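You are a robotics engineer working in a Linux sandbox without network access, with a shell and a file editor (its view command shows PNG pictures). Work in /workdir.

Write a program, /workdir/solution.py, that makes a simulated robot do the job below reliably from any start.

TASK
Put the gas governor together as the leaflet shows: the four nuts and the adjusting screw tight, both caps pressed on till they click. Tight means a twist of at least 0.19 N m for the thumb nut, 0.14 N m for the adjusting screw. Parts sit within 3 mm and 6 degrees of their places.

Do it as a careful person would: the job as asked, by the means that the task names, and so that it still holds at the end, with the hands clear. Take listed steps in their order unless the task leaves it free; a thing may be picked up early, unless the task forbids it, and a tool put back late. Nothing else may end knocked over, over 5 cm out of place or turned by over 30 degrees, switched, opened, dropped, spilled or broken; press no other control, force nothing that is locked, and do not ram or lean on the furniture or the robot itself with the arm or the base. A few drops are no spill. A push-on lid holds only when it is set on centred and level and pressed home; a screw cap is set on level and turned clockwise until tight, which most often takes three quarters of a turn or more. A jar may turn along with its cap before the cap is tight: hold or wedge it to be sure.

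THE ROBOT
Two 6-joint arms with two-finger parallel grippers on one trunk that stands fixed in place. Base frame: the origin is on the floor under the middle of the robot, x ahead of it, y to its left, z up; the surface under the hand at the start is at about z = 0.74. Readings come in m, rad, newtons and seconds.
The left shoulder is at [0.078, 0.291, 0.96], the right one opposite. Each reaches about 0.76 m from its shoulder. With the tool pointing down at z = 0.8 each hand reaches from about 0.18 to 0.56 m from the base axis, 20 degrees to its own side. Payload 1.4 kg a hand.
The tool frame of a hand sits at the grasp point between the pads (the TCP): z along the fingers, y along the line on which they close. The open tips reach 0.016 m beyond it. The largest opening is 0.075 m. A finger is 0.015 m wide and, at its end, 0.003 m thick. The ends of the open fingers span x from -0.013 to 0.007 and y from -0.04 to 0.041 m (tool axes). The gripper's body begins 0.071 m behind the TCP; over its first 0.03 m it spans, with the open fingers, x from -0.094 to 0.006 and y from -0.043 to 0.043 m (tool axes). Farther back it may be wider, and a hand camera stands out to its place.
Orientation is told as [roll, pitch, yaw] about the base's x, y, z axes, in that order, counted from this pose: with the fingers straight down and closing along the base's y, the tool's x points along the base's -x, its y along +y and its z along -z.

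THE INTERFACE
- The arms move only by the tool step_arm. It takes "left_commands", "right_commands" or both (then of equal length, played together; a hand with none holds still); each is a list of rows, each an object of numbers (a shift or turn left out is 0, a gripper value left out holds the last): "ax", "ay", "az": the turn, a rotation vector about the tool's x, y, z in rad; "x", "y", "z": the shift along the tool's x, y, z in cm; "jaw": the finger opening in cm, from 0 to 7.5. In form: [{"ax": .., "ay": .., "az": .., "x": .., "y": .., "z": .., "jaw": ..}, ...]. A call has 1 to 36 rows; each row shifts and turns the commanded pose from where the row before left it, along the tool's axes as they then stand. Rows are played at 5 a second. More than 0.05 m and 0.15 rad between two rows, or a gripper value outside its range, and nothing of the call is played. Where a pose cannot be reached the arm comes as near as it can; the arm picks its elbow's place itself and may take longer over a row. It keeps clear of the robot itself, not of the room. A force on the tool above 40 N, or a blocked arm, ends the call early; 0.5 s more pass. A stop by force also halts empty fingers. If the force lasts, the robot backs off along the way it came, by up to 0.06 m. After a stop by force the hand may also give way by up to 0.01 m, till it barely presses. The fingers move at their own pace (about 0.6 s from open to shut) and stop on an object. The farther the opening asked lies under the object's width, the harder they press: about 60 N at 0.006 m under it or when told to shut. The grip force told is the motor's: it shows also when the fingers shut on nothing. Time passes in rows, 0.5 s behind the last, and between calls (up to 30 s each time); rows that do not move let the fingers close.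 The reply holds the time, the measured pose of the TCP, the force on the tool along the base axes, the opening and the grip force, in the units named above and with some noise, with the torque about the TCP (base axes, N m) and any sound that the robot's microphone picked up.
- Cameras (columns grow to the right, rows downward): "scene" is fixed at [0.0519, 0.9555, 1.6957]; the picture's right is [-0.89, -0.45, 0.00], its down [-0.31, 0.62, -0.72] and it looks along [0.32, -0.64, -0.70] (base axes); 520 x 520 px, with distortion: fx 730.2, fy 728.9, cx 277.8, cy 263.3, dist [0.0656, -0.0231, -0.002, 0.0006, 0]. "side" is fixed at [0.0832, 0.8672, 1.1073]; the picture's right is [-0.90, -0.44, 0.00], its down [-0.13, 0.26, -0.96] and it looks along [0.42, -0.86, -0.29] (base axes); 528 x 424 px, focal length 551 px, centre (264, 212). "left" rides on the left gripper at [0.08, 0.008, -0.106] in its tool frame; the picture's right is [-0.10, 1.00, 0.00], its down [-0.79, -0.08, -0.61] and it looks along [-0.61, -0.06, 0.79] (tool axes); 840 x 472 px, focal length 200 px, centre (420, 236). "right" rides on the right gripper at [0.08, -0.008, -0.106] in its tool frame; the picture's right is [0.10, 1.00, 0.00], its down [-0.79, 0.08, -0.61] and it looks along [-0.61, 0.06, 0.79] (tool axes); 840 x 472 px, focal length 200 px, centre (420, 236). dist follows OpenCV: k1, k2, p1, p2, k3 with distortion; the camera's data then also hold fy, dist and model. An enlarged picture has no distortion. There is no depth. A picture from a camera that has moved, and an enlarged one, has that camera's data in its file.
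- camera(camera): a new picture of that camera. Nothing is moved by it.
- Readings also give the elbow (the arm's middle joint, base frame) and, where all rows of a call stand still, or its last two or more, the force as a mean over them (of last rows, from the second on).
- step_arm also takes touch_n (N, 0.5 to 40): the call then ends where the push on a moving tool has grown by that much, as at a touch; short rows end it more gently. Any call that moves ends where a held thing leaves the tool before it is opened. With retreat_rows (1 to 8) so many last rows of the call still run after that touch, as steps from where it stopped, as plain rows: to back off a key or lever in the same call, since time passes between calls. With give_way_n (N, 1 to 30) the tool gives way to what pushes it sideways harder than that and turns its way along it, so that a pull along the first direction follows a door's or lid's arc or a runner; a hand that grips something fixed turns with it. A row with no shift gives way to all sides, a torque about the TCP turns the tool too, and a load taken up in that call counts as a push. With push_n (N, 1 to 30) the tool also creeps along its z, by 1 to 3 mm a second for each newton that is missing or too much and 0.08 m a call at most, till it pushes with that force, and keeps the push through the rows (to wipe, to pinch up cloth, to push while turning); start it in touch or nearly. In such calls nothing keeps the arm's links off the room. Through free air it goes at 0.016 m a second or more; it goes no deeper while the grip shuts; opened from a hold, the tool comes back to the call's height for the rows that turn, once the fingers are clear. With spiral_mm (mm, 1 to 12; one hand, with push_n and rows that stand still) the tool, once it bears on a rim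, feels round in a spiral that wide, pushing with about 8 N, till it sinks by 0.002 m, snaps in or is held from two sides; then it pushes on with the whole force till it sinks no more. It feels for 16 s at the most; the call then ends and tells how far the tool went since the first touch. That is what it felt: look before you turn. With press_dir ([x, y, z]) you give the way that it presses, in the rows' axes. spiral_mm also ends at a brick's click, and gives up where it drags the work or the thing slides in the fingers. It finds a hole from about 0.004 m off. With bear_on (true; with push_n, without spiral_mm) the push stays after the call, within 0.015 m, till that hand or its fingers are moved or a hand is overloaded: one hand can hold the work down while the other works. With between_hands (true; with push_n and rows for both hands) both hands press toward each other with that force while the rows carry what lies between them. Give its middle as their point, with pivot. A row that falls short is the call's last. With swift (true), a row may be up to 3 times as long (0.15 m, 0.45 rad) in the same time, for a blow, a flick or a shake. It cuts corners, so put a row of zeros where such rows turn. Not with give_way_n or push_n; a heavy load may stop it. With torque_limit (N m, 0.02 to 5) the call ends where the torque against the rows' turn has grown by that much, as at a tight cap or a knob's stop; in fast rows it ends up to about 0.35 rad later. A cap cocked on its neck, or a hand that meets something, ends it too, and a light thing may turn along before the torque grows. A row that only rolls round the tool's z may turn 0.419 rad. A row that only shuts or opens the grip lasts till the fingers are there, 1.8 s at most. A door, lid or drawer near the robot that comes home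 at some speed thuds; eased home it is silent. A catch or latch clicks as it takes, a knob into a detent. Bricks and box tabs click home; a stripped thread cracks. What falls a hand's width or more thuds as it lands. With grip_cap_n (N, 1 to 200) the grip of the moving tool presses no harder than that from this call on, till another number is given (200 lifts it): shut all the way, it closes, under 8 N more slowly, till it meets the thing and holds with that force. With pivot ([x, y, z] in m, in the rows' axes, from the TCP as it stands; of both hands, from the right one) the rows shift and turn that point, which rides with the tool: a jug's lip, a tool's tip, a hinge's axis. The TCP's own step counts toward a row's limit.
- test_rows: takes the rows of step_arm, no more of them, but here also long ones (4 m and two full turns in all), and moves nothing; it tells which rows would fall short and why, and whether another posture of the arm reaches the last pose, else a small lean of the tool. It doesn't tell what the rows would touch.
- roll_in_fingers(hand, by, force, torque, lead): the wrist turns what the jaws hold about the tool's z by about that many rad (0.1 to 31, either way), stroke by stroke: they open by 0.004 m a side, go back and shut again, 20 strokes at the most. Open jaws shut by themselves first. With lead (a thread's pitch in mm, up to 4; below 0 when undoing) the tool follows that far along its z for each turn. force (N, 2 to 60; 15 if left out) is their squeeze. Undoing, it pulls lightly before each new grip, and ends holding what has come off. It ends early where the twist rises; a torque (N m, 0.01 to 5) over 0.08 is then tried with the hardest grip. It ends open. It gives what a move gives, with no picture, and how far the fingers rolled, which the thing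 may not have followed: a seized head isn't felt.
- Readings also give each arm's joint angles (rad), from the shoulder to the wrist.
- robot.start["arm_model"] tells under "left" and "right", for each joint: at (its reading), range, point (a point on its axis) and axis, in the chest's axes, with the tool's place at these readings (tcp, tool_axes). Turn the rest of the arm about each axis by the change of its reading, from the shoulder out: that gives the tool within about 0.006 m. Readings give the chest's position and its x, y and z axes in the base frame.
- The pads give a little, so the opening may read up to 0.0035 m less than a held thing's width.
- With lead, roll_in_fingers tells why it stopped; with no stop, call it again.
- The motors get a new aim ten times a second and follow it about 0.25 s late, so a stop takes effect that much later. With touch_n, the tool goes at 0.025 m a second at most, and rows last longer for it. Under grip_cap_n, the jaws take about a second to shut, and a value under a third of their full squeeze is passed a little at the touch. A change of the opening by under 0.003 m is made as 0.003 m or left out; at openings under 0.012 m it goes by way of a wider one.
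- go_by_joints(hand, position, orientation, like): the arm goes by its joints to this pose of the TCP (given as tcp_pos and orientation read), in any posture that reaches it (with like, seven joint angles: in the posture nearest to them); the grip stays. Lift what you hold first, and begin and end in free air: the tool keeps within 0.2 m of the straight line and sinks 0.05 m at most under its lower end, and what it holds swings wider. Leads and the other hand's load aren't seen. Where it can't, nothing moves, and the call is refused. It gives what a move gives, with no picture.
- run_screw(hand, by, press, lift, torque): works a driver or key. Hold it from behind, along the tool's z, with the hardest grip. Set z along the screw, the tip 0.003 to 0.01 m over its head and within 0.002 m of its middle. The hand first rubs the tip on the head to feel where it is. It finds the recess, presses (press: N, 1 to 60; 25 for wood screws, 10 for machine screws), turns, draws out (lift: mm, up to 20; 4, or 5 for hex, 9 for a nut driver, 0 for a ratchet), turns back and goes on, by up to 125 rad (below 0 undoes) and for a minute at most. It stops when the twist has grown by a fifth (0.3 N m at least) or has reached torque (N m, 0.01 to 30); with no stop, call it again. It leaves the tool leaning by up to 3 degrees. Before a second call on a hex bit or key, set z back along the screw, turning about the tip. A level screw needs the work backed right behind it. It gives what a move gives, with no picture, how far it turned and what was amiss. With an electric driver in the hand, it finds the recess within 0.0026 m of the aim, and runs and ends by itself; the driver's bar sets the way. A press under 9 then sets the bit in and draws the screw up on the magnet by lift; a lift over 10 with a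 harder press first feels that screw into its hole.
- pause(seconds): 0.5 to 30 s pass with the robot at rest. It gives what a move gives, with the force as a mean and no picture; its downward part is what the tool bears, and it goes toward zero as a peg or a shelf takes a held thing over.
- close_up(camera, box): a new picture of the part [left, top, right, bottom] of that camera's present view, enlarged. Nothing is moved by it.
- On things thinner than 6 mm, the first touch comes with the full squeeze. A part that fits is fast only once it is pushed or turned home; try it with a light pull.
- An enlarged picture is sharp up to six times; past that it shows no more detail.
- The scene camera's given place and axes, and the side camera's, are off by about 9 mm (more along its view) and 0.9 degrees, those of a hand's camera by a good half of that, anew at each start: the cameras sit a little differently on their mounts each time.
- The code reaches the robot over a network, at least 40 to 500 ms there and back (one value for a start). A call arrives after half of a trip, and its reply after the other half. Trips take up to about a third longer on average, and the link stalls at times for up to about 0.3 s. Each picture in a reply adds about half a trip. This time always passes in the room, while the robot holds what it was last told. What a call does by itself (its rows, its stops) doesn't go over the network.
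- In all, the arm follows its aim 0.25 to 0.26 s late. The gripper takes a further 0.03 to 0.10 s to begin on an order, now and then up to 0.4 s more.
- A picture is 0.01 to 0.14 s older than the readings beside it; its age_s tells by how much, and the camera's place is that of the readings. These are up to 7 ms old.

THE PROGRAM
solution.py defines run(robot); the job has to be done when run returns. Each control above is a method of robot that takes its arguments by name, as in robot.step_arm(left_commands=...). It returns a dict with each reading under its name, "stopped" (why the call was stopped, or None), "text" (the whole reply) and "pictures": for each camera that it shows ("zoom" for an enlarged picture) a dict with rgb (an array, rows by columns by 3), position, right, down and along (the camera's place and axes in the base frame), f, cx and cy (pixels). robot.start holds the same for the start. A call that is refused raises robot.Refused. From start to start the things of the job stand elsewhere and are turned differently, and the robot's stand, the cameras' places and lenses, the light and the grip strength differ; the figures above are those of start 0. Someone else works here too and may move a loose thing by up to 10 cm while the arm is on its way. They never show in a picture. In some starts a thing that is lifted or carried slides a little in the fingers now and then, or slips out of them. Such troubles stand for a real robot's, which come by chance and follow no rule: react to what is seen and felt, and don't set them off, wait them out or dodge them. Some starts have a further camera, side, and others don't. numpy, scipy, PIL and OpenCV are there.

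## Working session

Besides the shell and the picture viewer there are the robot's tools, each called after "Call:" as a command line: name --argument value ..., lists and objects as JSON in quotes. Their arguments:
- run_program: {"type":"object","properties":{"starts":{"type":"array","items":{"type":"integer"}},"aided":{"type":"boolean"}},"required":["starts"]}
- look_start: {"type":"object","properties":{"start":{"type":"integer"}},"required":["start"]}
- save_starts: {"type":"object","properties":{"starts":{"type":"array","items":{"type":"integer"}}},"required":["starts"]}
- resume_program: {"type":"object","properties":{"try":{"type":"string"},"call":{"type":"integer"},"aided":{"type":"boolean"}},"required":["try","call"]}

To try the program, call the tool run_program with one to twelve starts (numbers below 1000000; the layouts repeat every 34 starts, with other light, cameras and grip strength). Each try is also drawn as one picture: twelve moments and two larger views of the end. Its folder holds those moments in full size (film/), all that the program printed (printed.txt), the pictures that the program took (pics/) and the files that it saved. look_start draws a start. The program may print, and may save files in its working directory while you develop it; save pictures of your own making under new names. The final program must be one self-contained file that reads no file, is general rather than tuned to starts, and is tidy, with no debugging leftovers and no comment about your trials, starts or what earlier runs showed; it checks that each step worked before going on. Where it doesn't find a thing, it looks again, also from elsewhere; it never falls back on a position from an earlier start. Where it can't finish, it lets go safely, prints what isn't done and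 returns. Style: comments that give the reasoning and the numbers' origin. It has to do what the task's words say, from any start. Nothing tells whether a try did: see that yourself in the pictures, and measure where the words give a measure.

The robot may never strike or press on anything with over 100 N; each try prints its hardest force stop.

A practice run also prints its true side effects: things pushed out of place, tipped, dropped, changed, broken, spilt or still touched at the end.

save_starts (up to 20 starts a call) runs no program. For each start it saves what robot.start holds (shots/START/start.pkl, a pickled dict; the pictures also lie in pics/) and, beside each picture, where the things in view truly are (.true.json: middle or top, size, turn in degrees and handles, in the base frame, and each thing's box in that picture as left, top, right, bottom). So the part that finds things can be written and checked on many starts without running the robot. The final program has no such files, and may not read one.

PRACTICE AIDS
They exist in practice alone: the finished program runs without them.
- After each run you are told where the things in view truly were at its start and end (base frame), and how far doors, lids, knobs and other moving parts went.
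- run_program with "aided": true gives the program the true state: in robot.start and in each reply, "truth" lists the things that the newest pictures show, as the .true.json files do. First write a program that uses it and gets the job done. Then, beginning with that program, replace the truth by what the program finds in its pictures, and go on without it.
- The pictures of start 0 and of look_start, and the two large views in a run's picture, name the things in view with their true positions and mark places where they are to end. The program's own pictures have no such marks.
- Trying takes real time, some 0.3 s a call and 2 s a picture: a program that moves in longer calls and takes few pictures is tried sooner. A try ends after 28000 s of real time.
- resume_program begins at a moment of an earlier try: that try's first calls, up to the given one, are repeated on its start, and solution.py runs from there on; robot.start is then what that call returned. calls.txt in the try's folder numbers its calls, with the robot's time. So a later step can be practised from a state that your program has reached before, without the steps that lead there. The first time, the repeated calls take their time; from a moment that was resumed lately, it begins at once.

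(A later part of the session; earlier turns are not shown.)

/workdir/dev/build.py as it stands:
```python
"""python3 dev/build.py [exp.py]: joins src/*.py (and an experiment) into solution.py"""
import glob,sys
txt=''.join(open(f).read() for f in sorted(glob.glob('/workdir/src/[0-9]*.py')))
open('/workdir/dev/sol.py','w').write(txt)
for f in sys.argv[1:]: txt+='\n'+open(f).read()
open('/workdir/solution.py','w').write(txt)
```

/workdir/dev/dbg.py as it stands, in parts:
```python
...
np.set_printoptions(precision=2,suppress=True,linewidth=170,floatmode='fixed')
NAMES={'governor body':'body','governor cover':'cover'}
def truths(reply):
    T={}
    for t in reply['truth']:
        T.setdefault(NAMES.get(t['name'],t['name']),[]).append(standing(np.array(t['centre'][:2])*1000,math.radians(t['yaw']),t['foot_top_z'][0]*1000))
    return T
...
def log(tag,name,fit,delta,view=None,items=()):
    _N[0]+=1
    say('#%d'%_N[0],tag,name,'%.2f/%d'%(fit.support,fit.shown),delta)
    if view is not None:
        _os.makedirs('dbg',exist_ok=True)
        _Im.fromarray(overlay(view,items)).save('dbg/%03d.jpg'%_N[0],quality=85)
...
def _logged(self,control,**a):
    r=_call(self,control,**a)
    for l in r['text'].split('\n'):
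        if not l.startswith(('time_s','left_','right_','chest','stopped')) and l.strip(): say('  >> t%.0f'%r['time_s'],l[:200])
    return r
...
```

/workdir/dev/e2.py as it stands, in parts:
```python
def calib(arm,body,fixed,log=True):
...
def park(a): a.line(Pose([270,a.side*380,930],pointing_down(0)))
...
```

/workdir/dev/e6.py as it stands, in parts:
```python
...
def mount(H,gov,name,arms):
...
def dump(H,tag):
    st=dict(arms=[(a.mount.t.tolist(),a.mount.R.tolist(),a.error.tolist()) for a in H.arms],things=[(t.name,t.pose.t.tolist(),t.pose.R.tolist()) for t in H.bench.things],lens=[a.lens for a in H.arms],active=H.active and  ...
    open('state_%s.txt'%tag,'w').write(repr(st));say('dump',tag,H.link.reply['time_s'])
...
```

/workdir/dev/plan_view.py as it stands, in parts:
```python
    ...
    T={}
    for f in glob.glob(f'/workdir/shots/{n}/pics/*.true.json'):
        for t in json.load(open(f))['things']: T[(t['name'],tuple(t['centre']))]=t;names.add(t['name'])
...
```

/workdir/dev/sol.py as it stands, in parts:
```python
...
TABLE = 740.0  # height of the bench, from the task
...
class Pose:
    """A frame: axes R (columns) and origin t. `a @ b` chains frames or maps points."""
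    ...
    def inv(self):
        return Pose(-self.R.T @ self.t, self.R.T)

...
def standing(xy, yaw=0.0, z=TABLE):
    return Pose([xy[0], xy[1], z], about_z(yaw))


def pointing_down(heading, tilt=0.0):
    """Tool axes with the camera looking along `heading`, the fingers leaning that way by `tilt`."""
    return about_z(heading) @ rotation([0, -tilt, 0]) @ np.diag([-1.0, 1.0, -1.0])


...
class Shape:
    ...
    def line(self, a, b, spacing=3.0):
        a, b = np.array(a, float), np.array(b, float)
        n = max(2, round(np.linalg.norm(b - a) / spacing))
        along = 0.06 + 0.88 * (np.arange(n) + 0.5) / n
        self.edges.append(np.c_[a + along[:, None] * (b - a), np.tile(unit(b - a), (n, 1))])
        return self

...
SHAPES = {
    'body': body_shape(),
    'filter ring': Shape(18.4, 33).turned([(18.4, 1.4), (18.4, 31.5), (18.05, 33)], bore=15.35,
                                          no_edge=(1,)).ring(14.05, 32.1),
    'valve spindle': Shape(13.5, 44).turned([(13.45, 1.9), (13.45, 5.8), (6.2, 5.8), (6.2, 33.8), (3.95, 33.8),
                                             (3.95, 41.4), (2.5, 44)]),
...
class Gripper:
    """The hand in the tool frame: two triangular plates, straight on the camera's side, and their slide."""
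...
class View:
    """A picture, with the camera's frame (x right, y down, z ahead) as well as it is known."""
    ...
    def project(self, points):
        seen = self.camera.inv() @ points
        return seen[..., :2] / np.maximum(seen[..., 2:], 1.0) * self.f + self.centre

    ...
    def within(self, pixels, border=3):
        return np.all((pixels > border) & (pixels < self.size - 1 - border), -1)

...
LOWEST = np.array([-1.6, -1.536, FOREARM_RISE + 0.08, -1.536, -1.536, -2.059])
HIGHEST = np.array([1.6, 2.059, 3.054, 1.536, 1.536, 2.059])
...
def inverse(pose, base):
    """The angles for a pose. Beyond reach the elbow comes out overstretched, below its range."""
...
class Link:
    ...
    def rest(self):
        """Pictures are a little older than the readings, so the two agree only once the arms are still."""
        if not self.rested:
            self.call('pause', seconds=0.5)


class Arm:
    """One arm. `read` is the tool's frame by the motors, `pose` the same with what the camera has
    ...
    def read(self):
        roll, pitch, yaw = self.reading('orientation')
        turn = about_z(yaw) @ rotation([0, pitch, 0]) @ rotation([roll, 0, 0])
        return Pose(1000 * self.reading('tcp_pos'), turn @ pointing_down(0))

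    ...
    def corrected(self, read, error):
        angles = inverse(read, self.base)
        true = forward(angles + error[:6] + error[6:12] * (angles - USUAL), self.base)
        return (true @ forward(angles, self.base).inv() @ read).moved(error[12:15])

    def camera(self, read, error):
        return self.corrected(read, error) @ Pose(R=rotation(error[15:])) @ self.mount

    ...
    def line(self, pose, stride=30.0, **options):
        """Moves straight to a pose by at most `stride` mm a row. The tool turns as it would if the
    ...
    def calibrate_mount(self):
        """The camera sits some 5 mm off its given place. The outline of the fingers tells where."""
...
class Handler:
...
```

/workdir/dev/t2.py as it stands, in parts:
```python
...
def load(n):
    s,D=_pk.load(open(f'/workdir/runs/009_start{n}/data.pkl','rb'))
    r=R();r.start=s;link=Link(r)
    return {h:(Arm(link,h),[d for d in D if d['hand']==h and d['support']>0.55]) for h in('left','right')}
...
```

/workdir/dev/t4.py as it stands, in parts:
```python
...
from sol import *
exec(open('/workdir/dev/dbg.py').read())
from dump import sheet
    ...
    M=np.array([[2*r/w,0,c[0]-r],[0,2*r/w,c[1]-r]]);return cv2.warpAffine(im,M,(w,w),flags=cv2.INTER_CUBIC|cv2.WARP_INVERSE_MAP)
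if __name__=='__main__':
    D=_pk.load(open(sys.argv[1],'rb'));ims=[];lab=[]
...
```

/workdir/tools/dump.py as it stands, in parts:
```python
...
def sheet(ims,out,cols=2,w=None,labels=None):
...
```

```bash
cd /workdir; D=$(ls -d runs/*/ | tail -1); cut -c1-200 ${D}log.txt | grep -v '^#.*inspect\|^right_\|^chest\|^left_'
```

```text
#1 observe body 0.54/827 [ 0.14  0.47 -0.10]
  >> t873 left joints allow a turn about the tool's z of: [4.189, 0.0]
  >> t875 left joints allow a turn about the tool's z of: [4.189, 0.0]
  >> t879 left joints allow a turn about the tool's z of: [2.094, -2.094]
  >> t880 left joints allow a turn about the tool's z of: [2.094, -2.094]
#2 observe test point cap 0.71/84 [-0.90  1.46  0.16]
  >> t883 left joints allow a turn about the tool's z of: [2.094, -2.094]
#3 observe test point cap 0.72/85 [ 0.52 -0.18 -0.78]
  >> t887 left joints allow a turn about the tool's z of: [2.094, -2.094]
  >> t888 left joints allow a turn about the tool's z of: [2.094, -2.094]
  >> t889 left joints allow a turn about the tool's z of: [2.094, -2.094]
  >> t890 left joints allow a turn about the tool's z of: [2.094, -2.094]
  >> t892 left joints allow a turn about the tool's z of: [2.094, -2.094]
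t892 l shut p [487.93 344.97 762.77] F [-0.30 -0.10 -1.00] M [-0.02 -0.02  0.02] w14.4 g9  
  >> t893 left joints allow a turn about the tool's z of: [2.094, -2.094]
margin 0.45101597925020354
  >> t897 left joints allow a turn about the tool's z of: [2.094, -2.094]
  >> t899 left joints allow a turn about the tool's z of: [2.443, -1.745]
  >> t900 left joints allow a turn about the tool's z of: [2.443, -1.745]
#6 observe body 0.51/647 [1.08 0.43 0.56]
  >> t904 left joints allow a turn about the tool's z of: [2.443, -1.745]
  >> t905 left joints allow a turn about the tool's z of: [2.443, -1.745]
  >> t906 left joints allow a turn about the tool's z of: [2.269, -1.745]
  >> t907 left joints allow a turn about the tool's z of: [2.443, -1.745]
#7 observe body 0.53/664 [-0.40 -0.27 -0.30]
  >> t911 left joints allow a turn about the tool's z of: [2.443, -1.745]
  >> t912 left joints allow a turn about the tool's z of: [2.443, -1.745]
  >> t913 left joints allow a turn about the tool's z of: [2.443, -1.745]
  >> t916 left joints allow a turn about the tool's z of: [2.443, -1.745]
t916 l lower p [457.05 176.85 807.65] F [ 0.60 -1.20  0.60] M [-0.01  0.02  0.00] w14.4 g8 stopped in row 13 (left hand): the force on the tool changed by as much as was asked; the  
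test point cap ends at [63.88  0.44 43.63] test point cap z45 rel -44 cover [393.00 178.00] 89 []
0.0, 1.923, 1.187, 1.545, -0.014]
left joints allow a turn about the tool's z of: [2.443, -1.745]
stopped in row 13 (left hand): the force on the tool changed by as much as was asked; the commanded pose now lies on the row's line, as far along as the tool got
  >> t918 left joints allow a turn about the tool's z of: [2.443, -1.745]
  >> t919 left joints allow a turn about the tool's z of: [2.443, -1.745]
test point cap z44 rel -44 cover [393.00 178.00] 89
  >> t924 left joints allow a turn about the tool's z of: [2.443, -1.745]
  >> t924 left joints allow a turn about the tool's z of: [2.443, -1.745]
  >> t926 left joints allow a turn about the tool's z of: [2.443, -1.745]
  >> t926 left joints allow a turn about the tool's z of: [2.443, -1.745]
  >> t927 left joints allow a turn about the tool's z of: [2.443, -1.745]
dump test 927.4
  >> t929 left joints allow a turn about the tool's z of: [2.443, -1.745]
4 [63.64 -1.61 62.79] [1.20 0.10 0.60] stopped in row 6 (left hand): the force on the too [] test point cap z44 rel -44 cover [393.00 178.00] 89
  >> t932 left joints allow a turn about the tool's z of: [2.443, -1.745]
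  >> t932 heard: snap
8 [64.12 -0.99 61.60] [-0.40 -0.50  0.80] stopped in row 6 (left hand): the force on the too [] test point cap z43 rel -44 cover [393.00 178.00] 89
  >> t935 left joints allow a turn about the tool's z of: [2.443, -1.745]
12 [63.94 -1.50 61.31] [0.20 0.90 1.90] stopped in row 8 (left hand): the force on the too [] test point cap z43 rel -44 cover [393.00 178.00] 89
  >> t938 left joints allow a turn about the tool's z of: [2.443, -1.745]
16 [62.72 -1.13 60.88] [-1.70  0.80  0.20] stopped in row 9 (left hand): the force on the too [] test point cap z43 rel -44 cover [393.00 178.00] 89
  >> t941 left joints allow a turn about the tool's z of: [2.443, -1.745]
20 [62.70 -0.62 60.65] [-3.10  0.80  2.90] stopped in row 10 (left hand): the force on the to [] test point cap z43 rel -44 cover [393.00 178.00] 89
  >> t945 left joints allow a turn about the tool's z of: [2.443, -1.745]
25 [62.59  0.09 60.44] [ 1.90 -0.80  8.70] stopped in row 15 (left hand): the force on the to [] test point cap z43 rel -44 cover [393.00 178.00] 89
  >> t950 left joints allow a turn about the tool's z of: [2.443, -1.745]
30 [61.82 -0.71 59.16] [ 2.00  0.00 14.60] stopped in row 20 (left hand): the force on the to [] test point cap z43 rel -44 cover [393.00 178.00] 89
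  >> t952 left joints allow a turn about the tool's z of: [2.443, -1.745]
  >> t955 left joints allow a turn about the tool's z of: [2.443, -1.745]
  >> t957 left joints allow a turn about the tool's z of: [2.094, -2.094]
  >> t959 left joints allow a turn about the tool's z of: [2.094, -2.094]
#8 observe dust cap 0.78/144 [ 3.07 -0.67  1.99]
  >> t962 left joints allow a turn about the tool's z of: [2.094, -2.094]
#9 observe dust cap 0.77/144 [0.06 0.91 0.10]
  >> t965 left joints allow a turn about the tool's z of: [2.094, -2.094]
  >> t966 left joints allow a turn about the tool's z of: [2.094, -2.094]
  >> t967 left joints allow a turn about the tool's z of: [2.094, -2.094]
  >> t968 left joints allow a turn about the tool's z of: [2.094, -2.094]
  >> t971 left joints allow a turn about the tool's z of: [2.094, -2.094]
t971 l shut p [654.57 119.38 771.44] F [ 0.90 -0.30  2.10] M [-0.04  0.01  0.00] w42.2 g12  
  >> t972 left joints allow a turn about the tool's z of: [2.094, -2.094]
  >> t976 left joints allow a turn about the tool's z of: [2.094, -2.094]
  >> t979 left joints allow a turn about the tool's z of: [2.094, -2.094]
  >> t980 left joints allow a turn about the tool's z of: [2.094, -2.094]
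  >> t983 left joints allow a turn about the tool's z of: [2.094, -2.094]
  >> t986 left joints allow a turn about the tool's z of: [2.094, -2.094]
t986 l lower p [482.66 280.05 769.68] F [-0.10  0.70 -0.80] M [-0.01 -0.05 -0.02] w42.2 g11 stopped in row 10 (left hand): the force on the tool changed by as much as was asked; the  
  >> t988 left joints allow a turn about the tool's z of: [2.094, -2.094]
  >> t989 left joints allow a turn about the tool's z of: [2.094, -2.094]
#12 observe dust cap 0.75/145 [ 0.17 -0.08  0.52]
  >> t992 left joints allow a turn about the tool's z of: [2.094, -2.094]
  >> t995 left joints allow a turn about the tool's z of: [2.094, -2.094]
  >> t996 left joints allow a turn about the tool's z of: [2.094, -2.094]
#13 observe dust cap 0.69/161 [-2.80  0.31 -0.83]
  >> t999 left joints allow a turn about the tool's z of: [2.094, -2.094]
  >> t1000 left joints allow a turn about the tool's z of: [2.094, -2.094]
  >> t1001 left joints allow a turn about the tool's z of: [2.094, -2.094]
  >> t1002 left joints allow a turn about the tool's z of: [2.094, -2.094]
#14 observe dust cap 0.72/162 [-0.04  0.45 -0.10]
  >> t1006 left joints allow a turn about the tool's z of: [2.094, -2.094]
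  >> t1007 left joints allow a turn about the tool's z of: [2.094, -2.094]
  >> t1008 left joints allow a turn about the tool's z of: [2.094, -2.094]
  >> t1010 left joints allow a turn about the tool's z of: [2.094, -2.094]
t1010 l shut p [485.49 279.85 766.97] F [-3.90  0.10  0.50] M [-0.05 -0.01 -0.03] w42.2 g13  
  >> t1011 left joints allow a turn about the tool's z of: [2.094, -2.094]
margin 0.3426490655686054
  >> t1014 left joints allow a turn about the tool's z of: [2.094, -2.094]
  >> t1016 left joints allow a turn about the tool's z of: [2.094, -2.094]
  >> t1017 left joints allow a turn about the tool's z of: [2.094, -2.094]
#17 observe body 0.55/651 [-1.05 -0.27  0.23]
  >> t1021 left joints allow a turn about the tool's z of: [2.094, -2.094]
  >> t1022 left joints allow a turn about the tool's z of: [2.094, -2.094]
  >> t1023 left joints allow a turn about the tool's z of: [2.094, -2.094]
  >> t1024 left joints allow a turn about the tool's z of: [2.094, -2.094]
#18 observe body 0.56/626 [0.64 0.12 0.15]
  >> t1028 left joints allow a turn about the tool's z of: [2.094, -2.094]
  >> t1029 left joints allow a turn about the tool's z of: [2.094, -2.094]
  >> t1030 left joints allow a turn about the tool's z of: [2.094, -2.094]
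  >> t1031 left joints allow a turn about the tool's z of: [2.094, -2.094]
#19 observe body 0.58/637 [-0.20  0.38 -0.37]
  >> t1034 left joints allow a turn about the tool's z of: [2.094, -2.094]
  >> t1035 left joints allow a turn about the tool's z of: [2.094, -2.094]
  >> t1036 left joints allow a turn about the tool's z of: [2.094, -2.094]
  >> t1037 left joints allow a turn about the tool's z of: [2.094, -2.094]
  >> t1042 left joints allow a turn about the tool's z of: [2.094, -2.094]
t1042 l lower p [392.71 178.12 878.42] F [-0.60  0.00  0.90] M [-0.02  0.02  0.02] w42.2 g14 stopped in row 20 (left hand): the force on the tool changed by as much as was asked; the  
dust cap ends at [  0.98   0.07 110.27] dust cap z112 rel -172 cover [393.00 178.00] 89 []
0.0, 1.911, 1.187, 1.545, -0.014]
left joints allow a turn about the tool's z of: [2.094, -2.094]
stopped in row 20 (left hand): the force on the tool changed by as much as was asked; the commanded pose now lies on the row's line, as far along as the tool got
  >> t1043 left joints allow a turn about the tool's z of: [2.094, -2.094]
  >> t1045 left joints allow a turn about the tool's z of: [2.094, -2.094]
dust cap z111 rel -172 cover [393.00 178.00] 89
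  >> t1051 left joints allow a turn about the tool's z of: [2.094, -2.094]
  >> t1052 left joints allow a turn about the tool's z of: [2.094, -2.094]
  >> t1053 left joints allow a turn about the tool's z of: [2.094, -2.094]
  >> t1054 left joints allow a turn about the tool's z of: [2.094, -2.094]
  >> t1055 left joints allow a turn about the tool's z of: [2.094, -2.094]
dump dust 1054.9
  >> t1057 left joints allow a turn about the tool's z of: [2.094, -2.094]
  >> t1057 heard: snap
4 [ -0.43  -0.10 138.38] [-1.30  0.70 -0.10] stopped in row 6 (left hand): the force on the too [] dust cap z111 rel -172 cover [393.00 178.00] 89
  >> t1059 left joints allow a turn about the tool's z of: [2.094, -2.094]
8 [ -0.44   0.10 138.19] [0.30 0.20 0.70] stopped in row 4 (left hand): the force on the too [] dust cap z111 rel -172 cover [393.00 178.00] 89
  >> t1061 left joints allow a turn about the tool's z of: [2.094, -2.094]
12 [ -0.43  -0.10 138.47] [-1.00  0.60 -0.20] stopped in row 5 (left hand): the force on the too [] dust cap z111 rel -172 cover [393.00 178.00] 89
  >> t1064 left joints allow a turn about the tool's z of: [2.094, -2.094]
16 [ -0.24   0.41 137.99] [ 1.10 -0.50  2.40] stopped in row 6 (left hand): the force on the too [] dust cap z111 rel -172 cover [393.00 178.00] 89
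  >> t1067 left joints allow a turn about the tool's z of: [2.094, -2.094]
20 [ -1.64   0.05 137.77] [-1.70  1.10  0.70] stopped in row 9 (left hand): the force on the too [] dust cap z111 rel -172 cover [393.00 178.00] 89
  >> t1070 left joints allow a turn about the tool's z of: [2.094, -2.094]
25 [ -1.95   0.64 137.30] [ 2.10 -0.40  6.20] stopped in row 11 (left hand): the force on the to [] dust cap z111 rel -172 cover [393.00 178.00] 89
  >> t1075 left joints allow a turn about the tool's z of: [2.094, -2.094]
30 [ -2.05   1.24 136.46] [ 1.00  0.00 14.30] stopped in row 17 (left hand): the force on the to [] dust cap z111 rel -172 cover [393.00 178.00] 89
  >> t1076 left joints allow a turn about the tool's z of: [2.094, -2.094]
```

```bash
cd /workdir && python3 - <<'E'
s=open('dev/dbg.py').read()
s=s.replace("if not l.startswith(('time_s','left_','right_','chest','stopped'))","if not l.startswith(('time_s','left','right','chest','stopped'))")
open('dev/dbg.py','w').write(s)
E
cat dev/plan_view.py | head -30; cat > dev/q1.py <<'E'
from sol import *
import pickle,json,glob
np.set_printoptions(precision=0,suppress=True,linewidth=170)
base=np.array([60,300.])
def marg(p): a=inverse(p,base);return min((a-LOWEST).min(),(HIGHEST-a).min())
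for tilt in (-.2,0,.25,.45,.6):
  for z in (900,950,1000,1050):
    rs=[r for r in range(150,700,10) if marg(Pose([60+r,300,z],pointing_down(0,tilt)))>.1]
    if rs: p=Pose([60+rs[-1],300,z],pointing_down(0,tilt));print(tilt,z,rs[0],rs[-1],'cam',p@[80,0,-106]-[60,300,0],end=' | ')
  print()
for n in range(20):
    T={}
    for f in glob.glob(f'/workdir/shots/{n}/pics/*.true.json'):
        d=json.load(open(f));d=d if isinstance(d,list) else d['things']
        for t in d:T[(t['name'],tuple(t['centre']))]=t
    P=[t for t in T.values() if t['name'].replace('governor ','') in SHAPES];C=np.array([t['centre'][:2] for t in P])*1000
    b=[t for t in P if 'body' in t['name']][0]
    print(n,len(P),'body',np.array(b['centre'][:2])*1000,b['yaw'],'x',C[:,0].min(),C[:,0].max(),'y',C[:,1].min(),C[:,1].max(),[(t['name'][-7:],[round(1000*v) for v in t['centre'][:2]]) for t in T.values() if 'leaflet' in t['name'] or 'bin' in t['name']][:3])
E
cd dev && python3 q1.py
```

```text
import json,glob,numpy as np,cv2,sys,pickle
sys.path.insert(0,'/workdir/tools');from dump import sheet
ims=[];names=set()
for n in range(20):
    T={}
    for f in glob.glob(f'/workdir/shots/{n}/pics/*.true.json'):
        for t in json.load(open(f))['things']: T[(t['name'],tuple(t['centre']))]=t;names.add(t['name'])
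    s=pickle.load(open(f'/workdir/shots/{n}/start.pkl','rb'))
    S=0.27
    W,H=400,300
    # ortho view from the scene camera
    v,u=np.mgrid[:H,:W];X=(H-v)/S/1000;Y=(W/2-u)/S/1000
    p=s['pictures']['scene'];P=np.dstack([X,Y,0*X+.74])-p['position']
    z=P@p['along'];im=cv2.remap(p['rgb'],(P@p['right']/z*p['f']+p['cx']).astype('f4'),(P@p['down']/z*p['f']+p['cy']).astype('f4'),1)
    f=lambda x,y:(int(W/2-y*1000*S),int(H-x*1000*S))
    for t in T.values():
        c,sn=np.cos(np.radians(t['yaw'])),np.sin(np.radians(t['yaw']));a,b=np.array(t['size'][:2])/2
        pts=[f(t['centre'][0]+c*i*a-sn*j*b,t['centre'][1]+sn*i*a+c*j*b) for i,j in((1,1),(1,-1),(-1,-1),(-1,1))]
        cv2.polylines(im,[np.array(pts)],True,(0,255,255) if 'body' in t['name'] else (255,0,255),1)
    for y in(.3,-.3):
        cv2.circle(im,f(.06,y),int(490*S),(255,255,0),1)
    ims.append(im)
    d=sorted([int(1000*min(np.hypot(t['centre'][0]-.06,t['centre'][1]-y) for y in(.3,-.3))) for t in T.values() if any(k in t['name'] for k in('governor','filter ring','valve sp','diaph','spring','thumb','adjusting','dust cap','test point'))])
    print(n,len(d),[x for x in d if x>490],[(t['centre'][:2],t['yaw']) for t in T.values() if 'body' in t['name'] or 'leaflet' in t['name']])
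print(names)
sheet(ims,'/workdir/view/a.png',4)
-0.2 900 150 360 cam [ 303.    0. 1020.] | -0.2 950 150 280 cam [ 223.    0. 1070.] | 
0 900 150 440 cam [ 360.    0. 1006.] | 0 950 150 390 cam [ 310.    0. 1056.] | 0 1000 160 290 cam [ 210.    0. 1106.] | 
0.25 900 150 510 cam [406.   0. 983.] | 0.25 950 150 490 cam [ 386.    0. 1033.] | 0.25 1000 150 450 cam [ 346.    0. 1083.] | 0.25 1050 180 360 cam [ 256.    0. 1133.] | 
0.45 900 150 560 cam [442.   0. 961.] | 0.45 950 150 540 cam [ 422.    0. 1011.] | 0.45 1000 150 510 cam [ 392.    0. 1061.] | 0.45 1050 150 470 cam [ 352.    0. 1111.] | 
0.6 900 150 600 cam [474.   0. 942.] | 0.6 950 150 580 cam [454.   0. 992.] | 0.6 1000 150 560 cam [ 434.    0. 1042.] | 0.6 1050 150 520 cam [ 394.    0. 1092.] | 
0 14 body [500. 113.] -97.0 x 297.0 622.0 y -223.0 474.0 []
1 14 body [393. 178.] 1.0 x 325.0 657.0 y -98.0 475.0 []
2 14 body [487. 187.] -75.0 x 258.0 518.0 y -221.0 504.0 []
3 14 body [286. 168.] -34.0 x 241.0 535.0 y -164.0 479.0 [('leaflet', [697, 181])]
4 14 body [441. 260.] -91.0 x 250.0 621.0 y -151.0 473.0 []
5 14 body [550. -53.] 17.0 x 304.0 632.0 y -317.0 346.0 []
6 14 body [506. 139.] 8.0 x 352.0 656.0 y -317.0 380.0 []
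7 14 body [400. 222.] 82.0 x 282.0 563.0 y -328.0 344.0 []
8 14 body [400. 416.] -32.0 x 268.0 602.0 y -110.0 545.0 []
9 14 body [471. 348.] 3.0 x 272.0 616.0 y -191.0 447.0 []
10 14 body [503.  26.] -94.0 x 282.0 612.0 y -286.0 332.0 []
11 14 body [ 538. -130.] 159.0 x 309.0 633.0 y -437.0 322.0 []
12 14 body [656.  26.] -71.0 x 223.0 663.0 y -168.0 329.0 []
13 14 body [478. 166.] -88.0 x 266.0 623.0 y -172.0 513.0 []
14 14 body [602. 126.] -39.0 x 341.0 718.0 y -333.0 338.0 []
15 14 body [ 541. -294.] 48.0 x 252.0 612.0 y -294.0 355.0 []
16 14 body [575. -30.] 170.0 x 323.0 653.0 y -380.0 184.0 []
17 14 body [533.  63.] -85.0 x 261.0 592.0 y -336.0 345.0 []
18 14 body [513. 154.] -91.0 x 270.0 613.0 y -207.0 518.0 []
19 14 body [498. -71.] 92.0 x 335.0 643.0 y -375.0 302.0 []
```

```bash
cd /workdir && cat > dev/e8.py <<'E'
def run(robot):
    t0=_time.time();H=Handler(robot);T=truths(robot.start);body=T['body'][0];out=dict(shots=[],truth={})
    for a in H.arms: H.park(a)
    for a in H.arms:
        a.calibrate_mount()
        for b,(r,z,tilt) in [(b,q) for q,bs in (((280,965,0),(.5,-.15,-.8)),((480,1005,.42),(-.75,-.2,.35))) for b in bs]:
            b*=a.side
            a.line(Pose([*(a.base+r*np.array([math.cos(b),math.sin(b)])),z],pointing_down(b,tilt)),opening=75,stride=45)
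            H.link.rest();rep=robot.camera(camera=a.name)
            for t in rep['truth']: out['truth'][(t['name'],tuple(t['centre']))]=t
            out['shots'].append((a.name,a.read.t,a.read.R,a.opening,rep['pictures'][a.name]))
        calib(a,body,True,False);H.park(a)
    out['arms']={a.name:(a.mount.t,a.mount.R,a.error,a.lens) for a in H.arms};out['start']=robot.start['truth']
    _pk.dump(out,open('data.pkl','wb'));print('real',round(_time.time()-t0),_time.strftime('%X'))
E
python3 dev/build.py dev/dbg.py dev/e2.py dev/e8.py
```

```text
(no output)
```

Call:
run_program --starts '[12,14,19,8]' --aided true

```text
start 12: the program ran to its end; ended at 121 s after 82 calls; force stops 0; side effects: none; picture: runs/025_start12/film.png
truly, at the start (base frame, m): governor body middle [0.656, 0.026, 0.775], turned -71.0 degrees; filter ring middle [0.474, 0.124, 0.756], turned 72.0 degrees; valve spindle middle [0.577, 0.228, 0.762], turned -171.0 degrees; diaphragm middle [0.341, 0.329, 0.75], turned -129.0 degrees; spring middle [0.338, 0.103, 0.759], turned -164.0 degrees; spring button middle [0.515, 0.297, 0.747], turned -172.0 degrees; governor cover middle [0.405, -0.046, 0.775], turned 111.0 degrees; thumb nut middle [0.45, 0.265, 0.746], turned -46.0 degrees; thumb nut middle [0.303, 0.037, 0.746], turned -55.0 degrees; thumb nut middle [0.484, -0.14, 0.746], turned -119.0 degrees; thumb nut middle [0.575, -0.071, 0.746], turned -49.0 degrees; adjusting screw middle [0.663, -0.168, 0.752], turned -19.0 degrees; dust cap middle [0.598, -0.145, 0.753], turned 148.0 degrees; test point cap middle [0.223, 0.21, 0.749], turned -58.0 degrees
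truly, at the end (base frame, m): governor body middle [0.656, 0.026, 0.775], turned -71.0 degrees; filter ring middle [0.474, 0.124, 0.756], turned 72.0 degrees; valve spindle middle [0.577, 0.228, 0.762], turned -171.0 degrees; diaphragm middle [0.341, 0.329, 0.75], turned -129.0 degrees; spring middle [0.338, 0.103, 0.759], turned -164.0 degrees; spring button middle [0.515, 0.297, 0.747], turned -172.0 degrees; governor cover middle [0.405, -0.046, 0.775], turned 111.0 degrees; thumb nut middle [0.45, 0.265, 0.746], turned -46.0 degrees; thumb nut middle [0.303, 0.037, 0.746], turned -55.0 degrees; thumb nut middle [0.484, -0.14, 0.746], turned -119.0 degrees; thumb nut middle [0.575, -0.071, 0.746], turned -49.0 degrees; adjusting screw middle [0.663, -0.168, 0.752], turned -19.0 degrees; dust cap middle [0.598, -0.145, 0.753], turned 148.0 degrees; test point cap middle [0.223, 0.21, 0.749], turned -58.0 degrees; swirl disc middle [0.053, 0.506, 0.791], turned -45.0 degrees; parts bin middle [0.41, 0.608, 0.8], turned -49.0 degrees
real 49 02:54:46

start 14: the program ran to its end; ended at 106 s after 82 calls; force stops 0; side effects: none; picture: runs/025_start14/film.png
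truly, at the start (base frame, m): governor body middle [0.602, 0.126, 0.775], turned -39.0 degrees; filter ring middle [0.383, 0.338, 0.756], turned -31.0 degrees; valve spindle middle [0.499, 0.297, 0.762], turned 8.0 degrees; diaphragm middle [0.42, -0.057, 0.75], turned 17.0 degrees; spring middle [0.438, 0.185, 0.759], turned -165.0 degrees; spring button middle [0.532, -0.018, 0.747], turned -67.0 degrees; governor cover middle [0.575, -0.167, 0.775], turned -67.0 degrees; thumb nut middle [0.718, -0.31, 0.746], turned 104.0 degrees; thumb nut middle [0.442, 0.038, 0.746], turned 16.0 degrees; thumb nut middle [0.443, -0.292, 0.746], turned 98.0 degrees; thumb nut middle [0.661, -0.057, 0.746], turned 104.0 degrees; adjusting screw middle [0.382, -0.248, 0.752], turned -111.0 degrees; dust cap middle [0.555, -0.333, 0.753], turned -40.0 degrees; test point cap middle [0.341, 0.098, 0.749], turned 78.0 degrees; swirl disc middle [0.545, 0.62, 0.791], turned -90.0 degrees; swirl disc rest middle [0.545, 0.62, 0.745], turned -90.0 degrees
truly, at the end (base frame, m): governor body middle [0.602, 0.126, 0.775], turned -39.0 degrees; filter ring middle [0.383, 0.338, 0.756], turned -31.0 degrees; valve spindle middle [0.499, 0.297, 0.762], turned 8.0 degrees; diaphragm middle [0.42, -0.057, 0.75], turned 17.0 degrees; spring middle [0.438, 0.185, 0.759], turned -165.0 degrees; spring button middle [0.532, -0.018, 0.747], turned -67.0 degrees; governor cover middle [0.575, -0.167, 0.775], turned -67.0 degrees; thumb nut middle [0.718, -0.31, 0.746], turned 104.0 degrees; thumb nut middle [0.442, 0.038, 0.746], turned 16.0 degrees; thumb nut middle [0.443, -0.292, 0.746], turned 98.0 degrees; thumb nut middle [0.661, -0.057, 0.746], turned 104.0 degrees; adjusting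 screw middle [0.382, -0.248, 0.752], turned -111.0 degrees; dust cap middle [0.555, -0.333, 0.753], turned -40.0 degrees; test point cap middle [0.341, 0.098, 0.749], turned 78.0 degrees; swirl disc middle [0.545, 0.62, 0.791], turned -90.0 degrees; swirl disc rest middle [0.545, 0.62, 0.745], turned -90.0 degrees
real 45 02:54:42

start 19: the program ran to its end; ended at 102 s after 82 calls; force stops 0; side effects: none; picture: runs/025_start19/film.png
truly, at the start (base frame, m): governor body middle [0.498, -0.071, 0.775], turned 92.0 degrees; filter ring middle [0.41, 0.135, 0.756], turned 173.0 degrees; valve spindle middle [0.582, -0.14, 0.762], turned 102.0 degrees; diaphragm middle [0.409, 0.302, 0.75], turned -11.0 degrees; spring middle [0.51, 0.121, 0.759], turned -91.0 degrees; spring button middle [0.631, 0.212, 0.747], turned -115.0 degrees; governor cover middle [0.335, -0.287, 0.775], turned -81.0 degrees; thumb nut middle [0.556, -0.253, 0.746], turned 144.0 degrees; thumb nut middle [0.346, 0.014, 0.746], turned -176.0 degrees; thumb nut middle [0.643, -0.348, 0.746], turned -92.0 degrees; thumb nut middle [0.518, -0.201, 0.746], turned -99.0 degrees; adjusting screw middle [0.405, -0.144, 0.752], turned -10.0 degrees; dust cap middle [0.546, -0.375, 0.753], turned 133.0 degrees; test point cap middle [0.542, 0.18, 0.749], turned -87.0 degrees; swirl disc middle [0.495, 0.62, 0.791], turned -90.0 degrees; swirl disc rest middle [0.495, 0.62, 0.745], turned -90.0 degrees
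truly, at the end (base frame, m): governor body middle [0.498, -0.071, 0.775], turned 92.0 degrees; filter ring middle [0.41, 0.135, 0.756], turned 173.0 degrees; valve spindle middle [0.582, -0.14, 0.762], turned 102.0 degrees; diaphragm middle [0.409, 0.302, 0.75], turned -11.0 degrees; spring middle [0.51, 0.121, 0.759], turned -91.0 degrees; spring button middle [0.631, 0.212, 0.747], turned -115.0 degrees; governor cover middle [0.335, -0.287, 0.775], turned -81.0 degrees; thumb nut middle [0.556, -0.253, 0.746], turned 144.0 degrees; thumb nut middle [0.346, 0.014, 0.746], turned -176.0 degrees; thumb nut middle [0.643, -0.348, 0.746], turned -92.0 degrees; thumb nut middle [0.518, -0.201, 0.746], turned -99.0 degrees; adjusting screw middle [0.405, -0.144, 0.752], turned -10.0 degrees; dust cap middle [0.546, -0.375, 0.753], turned 133.0 degrees; test point cap middle [0.542, 0.18, 0.749], turned -87.0 degrees; swirl disc middle [0.495, 0.62, 0.791], turned -90.0 degrees; swirl disc rest middle [0.495, 0.62, 0.745], turned -90.0 degrees
real 45 02:54:42

start 8: the program ran to its end; ended at 112 s after 82 calls; force stops 0; side effects: none; picture: runs/025_start8/film.png
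truly, at the start (base frame, m): governor body middle [0.4, 0.416, 0.775], turned -32.0 degrees; filter ring middle [0.313, 0.202, 0.756], turned -93.0 degrees; valve spindle middle [0.268, 0.447, 0.762], turned 121.0 degrees; diaphragm middle [0.602, 0.477, 0.75], turned 75.0 degrees; spring middle [0.305, 0.276, 0.759], turned 86.0 degrees; spring button middle [0.33, 0.545, 0.747], turned 18.0 degrees; governor cover middle [0.502, -0.109, 0.775], turned 177.0 degrees; thumb nut middle [0.565, 0.072, 0.746], turned -32.0 degrees; thumb nut middle [0.552, 0.231, 0.746], turned -131.0 degrees; thumb nut middle [0.479, 0.077, 0.746], turned 119.0 degrees; thumb nut middle [0.395, 0.195, 0.746], turned 68.0 degrees; adjusting screw middle [0.342, 0.019, 0.752], turned -177.0 degrees; dust cap middle [0.387, -0.11, 0.753], turned -9.0 degrees; test point cap middle [0.542, 0.329, 0.749], turned 24.0 degrees
truly, at the end (base frame, m): governor body middle [0.4, 0.416, 0.775], turned -32.0 degrees; filter ring middle [0.313, 0.202, 0.756], turned -93.0 degrees; valve spindle middle [0.268, 0.447, 0.762], turned 121.0 degrees; diaphragm middle [0.602, 0.477, 0.75], turned 75.0 degrees; spring middle [0.305, 0.276, 0.759], turned 86.0 degrees; spring button middle [0.33, 0.545, 0.747], turned 18.0 degrees; governor cover middle [0.502, -0.109, 0.775], turned 177.0 degrees; thumb nut middle [0.565, 0.072, 0.746], turned -32.0 degrees; thumb nut middle [0.552, 0.231, 0.746], turned -131.0 degrees; thumb nut middle [0.479, 0.077, 0.746], turned 119.0 degrees; thumb nut middle [0.395, 0.195, 0.746], turned 68.0 degrees; adjusting screw middle [0.342, 0.019, 0.752], turned -177.0 degrees; dust cap middle [0.387, -0.11, 0.753], turned -9.0 degrees; test point cap middle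 [0.542, 0.329, 0.749], turned 24.0 degrees
real 48 02:54:43
```

```bash
cd /workdir && cat > dev/q2.py <<'E'
from sol import *
import pickle,glob,sys
from PIL import Image
sys.path.insert(0,'/workdir/tools');from dump import sheet
np.set_printoptions(precision=2,suppress=True,linewidth=170)
def load(path,calibrated=True):
    D=pickle.load(open(path,'rb'));arms={}
    for n,(t,R,e,lens) in D['arms'].items():
        a=Arm.__new__(Arm);a.name=n;a.side=1 if n=='left' else -1;a.base=np.array([60.,300.*a.side]);a.mount=Pose(t,R);a.error=e if calibrated else 0*e;a.lens=lens;a.held=None;arms[n]=a
    V=[]
    for n,t,R,op,pic in D['shots']:
        a=arms[n];rd=Pose(t,R);V.append(View(pic,a.camera(rd,a.error),[(Gripper(op),a.corrected(rd,a.error))]))
    T=[(t['name'].replace('governor ',''),standing(np.array(t['centre'][:2])*1000,math.radians(t['yaw']))) for t in D['truth'].values() if t['name'].replace('governor ','') in SHAPES]
    return arms,V,T
if __name__=='__main__':
    ims=[]
    for f in sorted(glob.glob('/workdir/runs/025_*/data.pkl')):
        arms,V,T=load(f)
        ims+=[cv2.resize(V[i].rgb,(500,281),interpolation=cv2.INTER_AREA) for i in (1,4,9)]
    sheet(ims,'/workdir/view/a.png',3)
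E
cd dev && python3 q2.py
```

```text
(no output)
```

View /workdir/view/a.png

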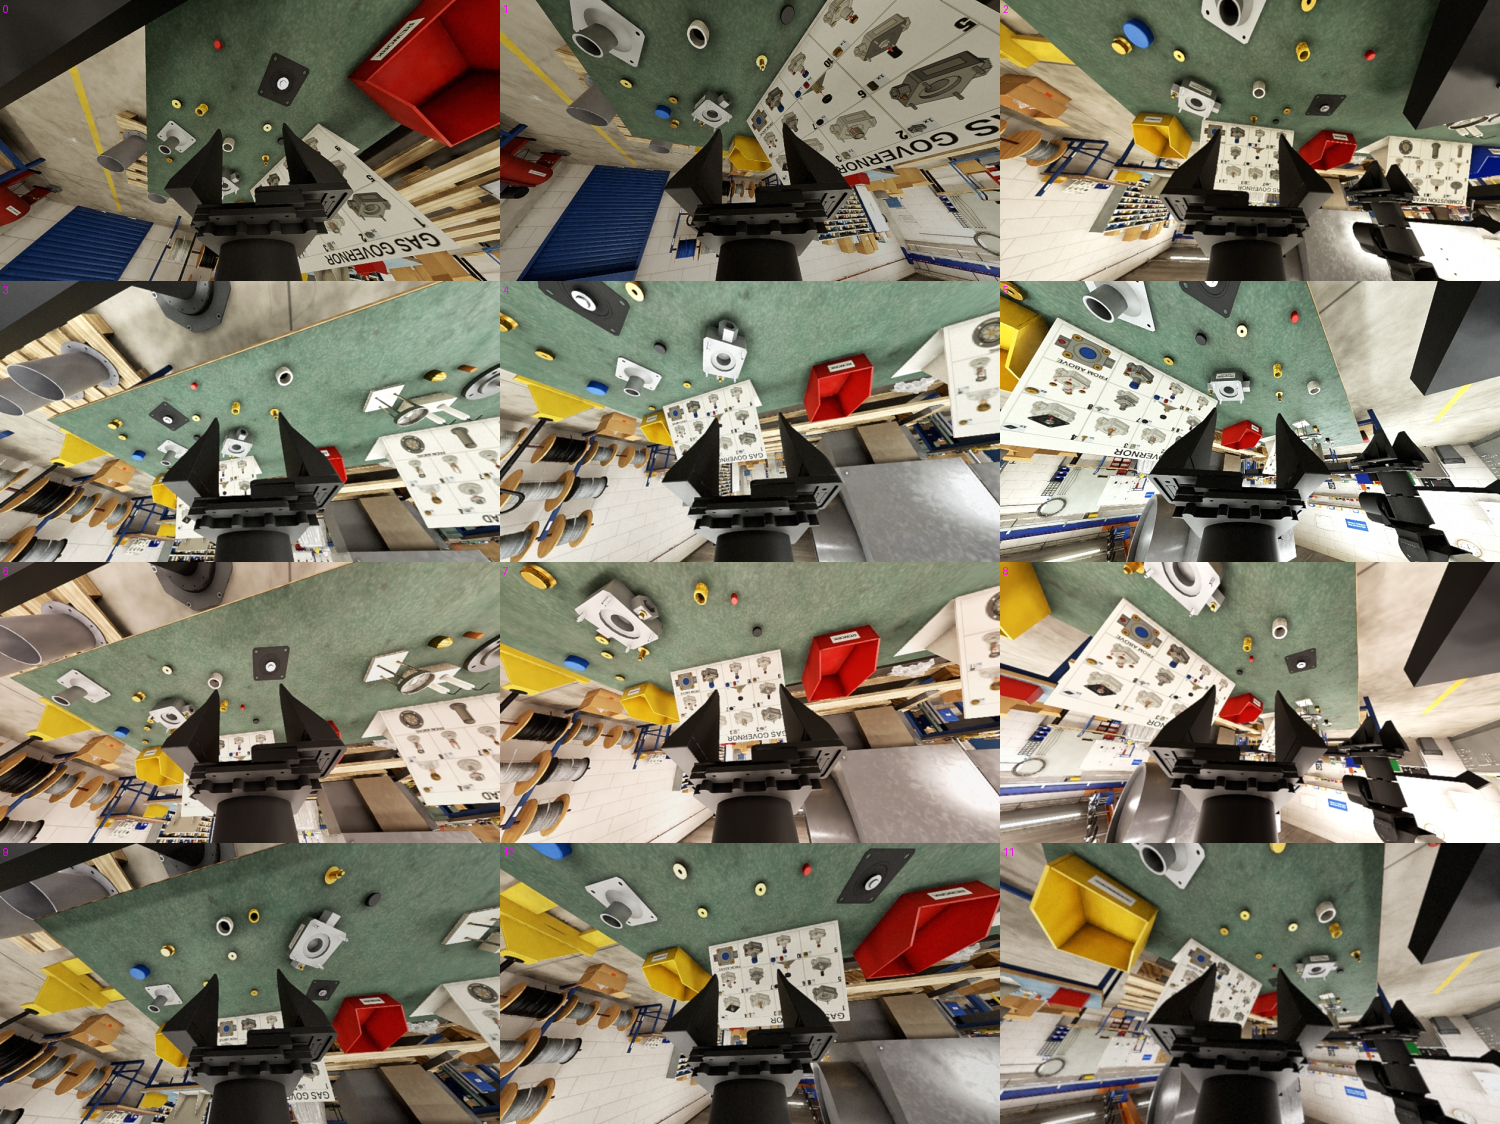

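```bash
cd /workdir && cat > dev/q3.py <<'E'
from q2 import *
CELL=2.0;CORNER=np.array([100.,-760.]);CELLS=(400,760)
GRID=np.dstack([*(np.mgrid[:CELLS[0],:CELLS[1]]*CELL+(CORNER+CELL/2)[:,None,None]),np.full(CELLS,TABLE)])
def tones(view):
    l=np.log(cv2.GaussianBlur(view.rgb.astype(np.float32),(0,0),0.7)+6)
    return np.dstack([l[...,1]-(l[...,0]+l[...,2])/2,(l[...,0]-l[...,2])/2,l.mean(2)])
def from_above(view):
    px=view.project(GRID).astype(np.float32)
    seen=view.within(px,1)&((view.camera.inv()@GRID)[...,2]>50)
    t=cv2.remap(tones(view),px[...,0],px[...,1],cv2.INTER_LINEAR)
    green=seen&(t[...,0]>.09)&(t[...,0]<.45)&(abs(t[...,1]+.07)<.2)
    mat=np.median(t[green],0)
    d=t-mat
    return seen,d,mat
if __name__=='__main__':
    ims=[]
    for f in sorted(glob.glob('/workdir/runs/025_*/data.pkl')):
        arms,V,T=load(f);votes=np.zeros(CELLS);print(f)
        for v in V:
            seen,d,mat=from_above(v)
            ism=seen&(np.hypot(d[...,0],0.6*d[...,1])<.45*mat[0])&(d[...,2]>-1.0)&(d[...,2]<.5)
            steep=np.linalg.norm(GRID[...,:2]-v.camera.t[:2],axis=2)<1.7*(v.camera.t[2]-TABLE)
            votes+=ism&steep
        print(mat)
        im=np.dstack([np.minimum(votes*60,255)]*3).astype(np.uint8);im[votes==0]=(90,0,0)
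        for n,p in T: cv2.circle(im,tuple(int(v) for v in ((p.t[:2]-CORNER)/CELL)[::-1]),int(SHAPES[n].radius/CELL)+3,(0,255,255),1)
        ims.append(im[::-1,::-1].copy())
    sheet(ims,'/workdir/view/a.png',2)
E
cd dev && python3 q3.py
```

```text
/workdir/runs/025_start12/data.pkl
[0.17 0.07 4.67]
/workdir/runs/025_start14/data.pkl
[ 0.17 -0.01  5.  ]
/workdir/runs/025_start19/data.pkl
[0.13 0.06 4.97]
/workdir/runs/025_start8/data.pkl
[0.16 0.02 4.74]
```

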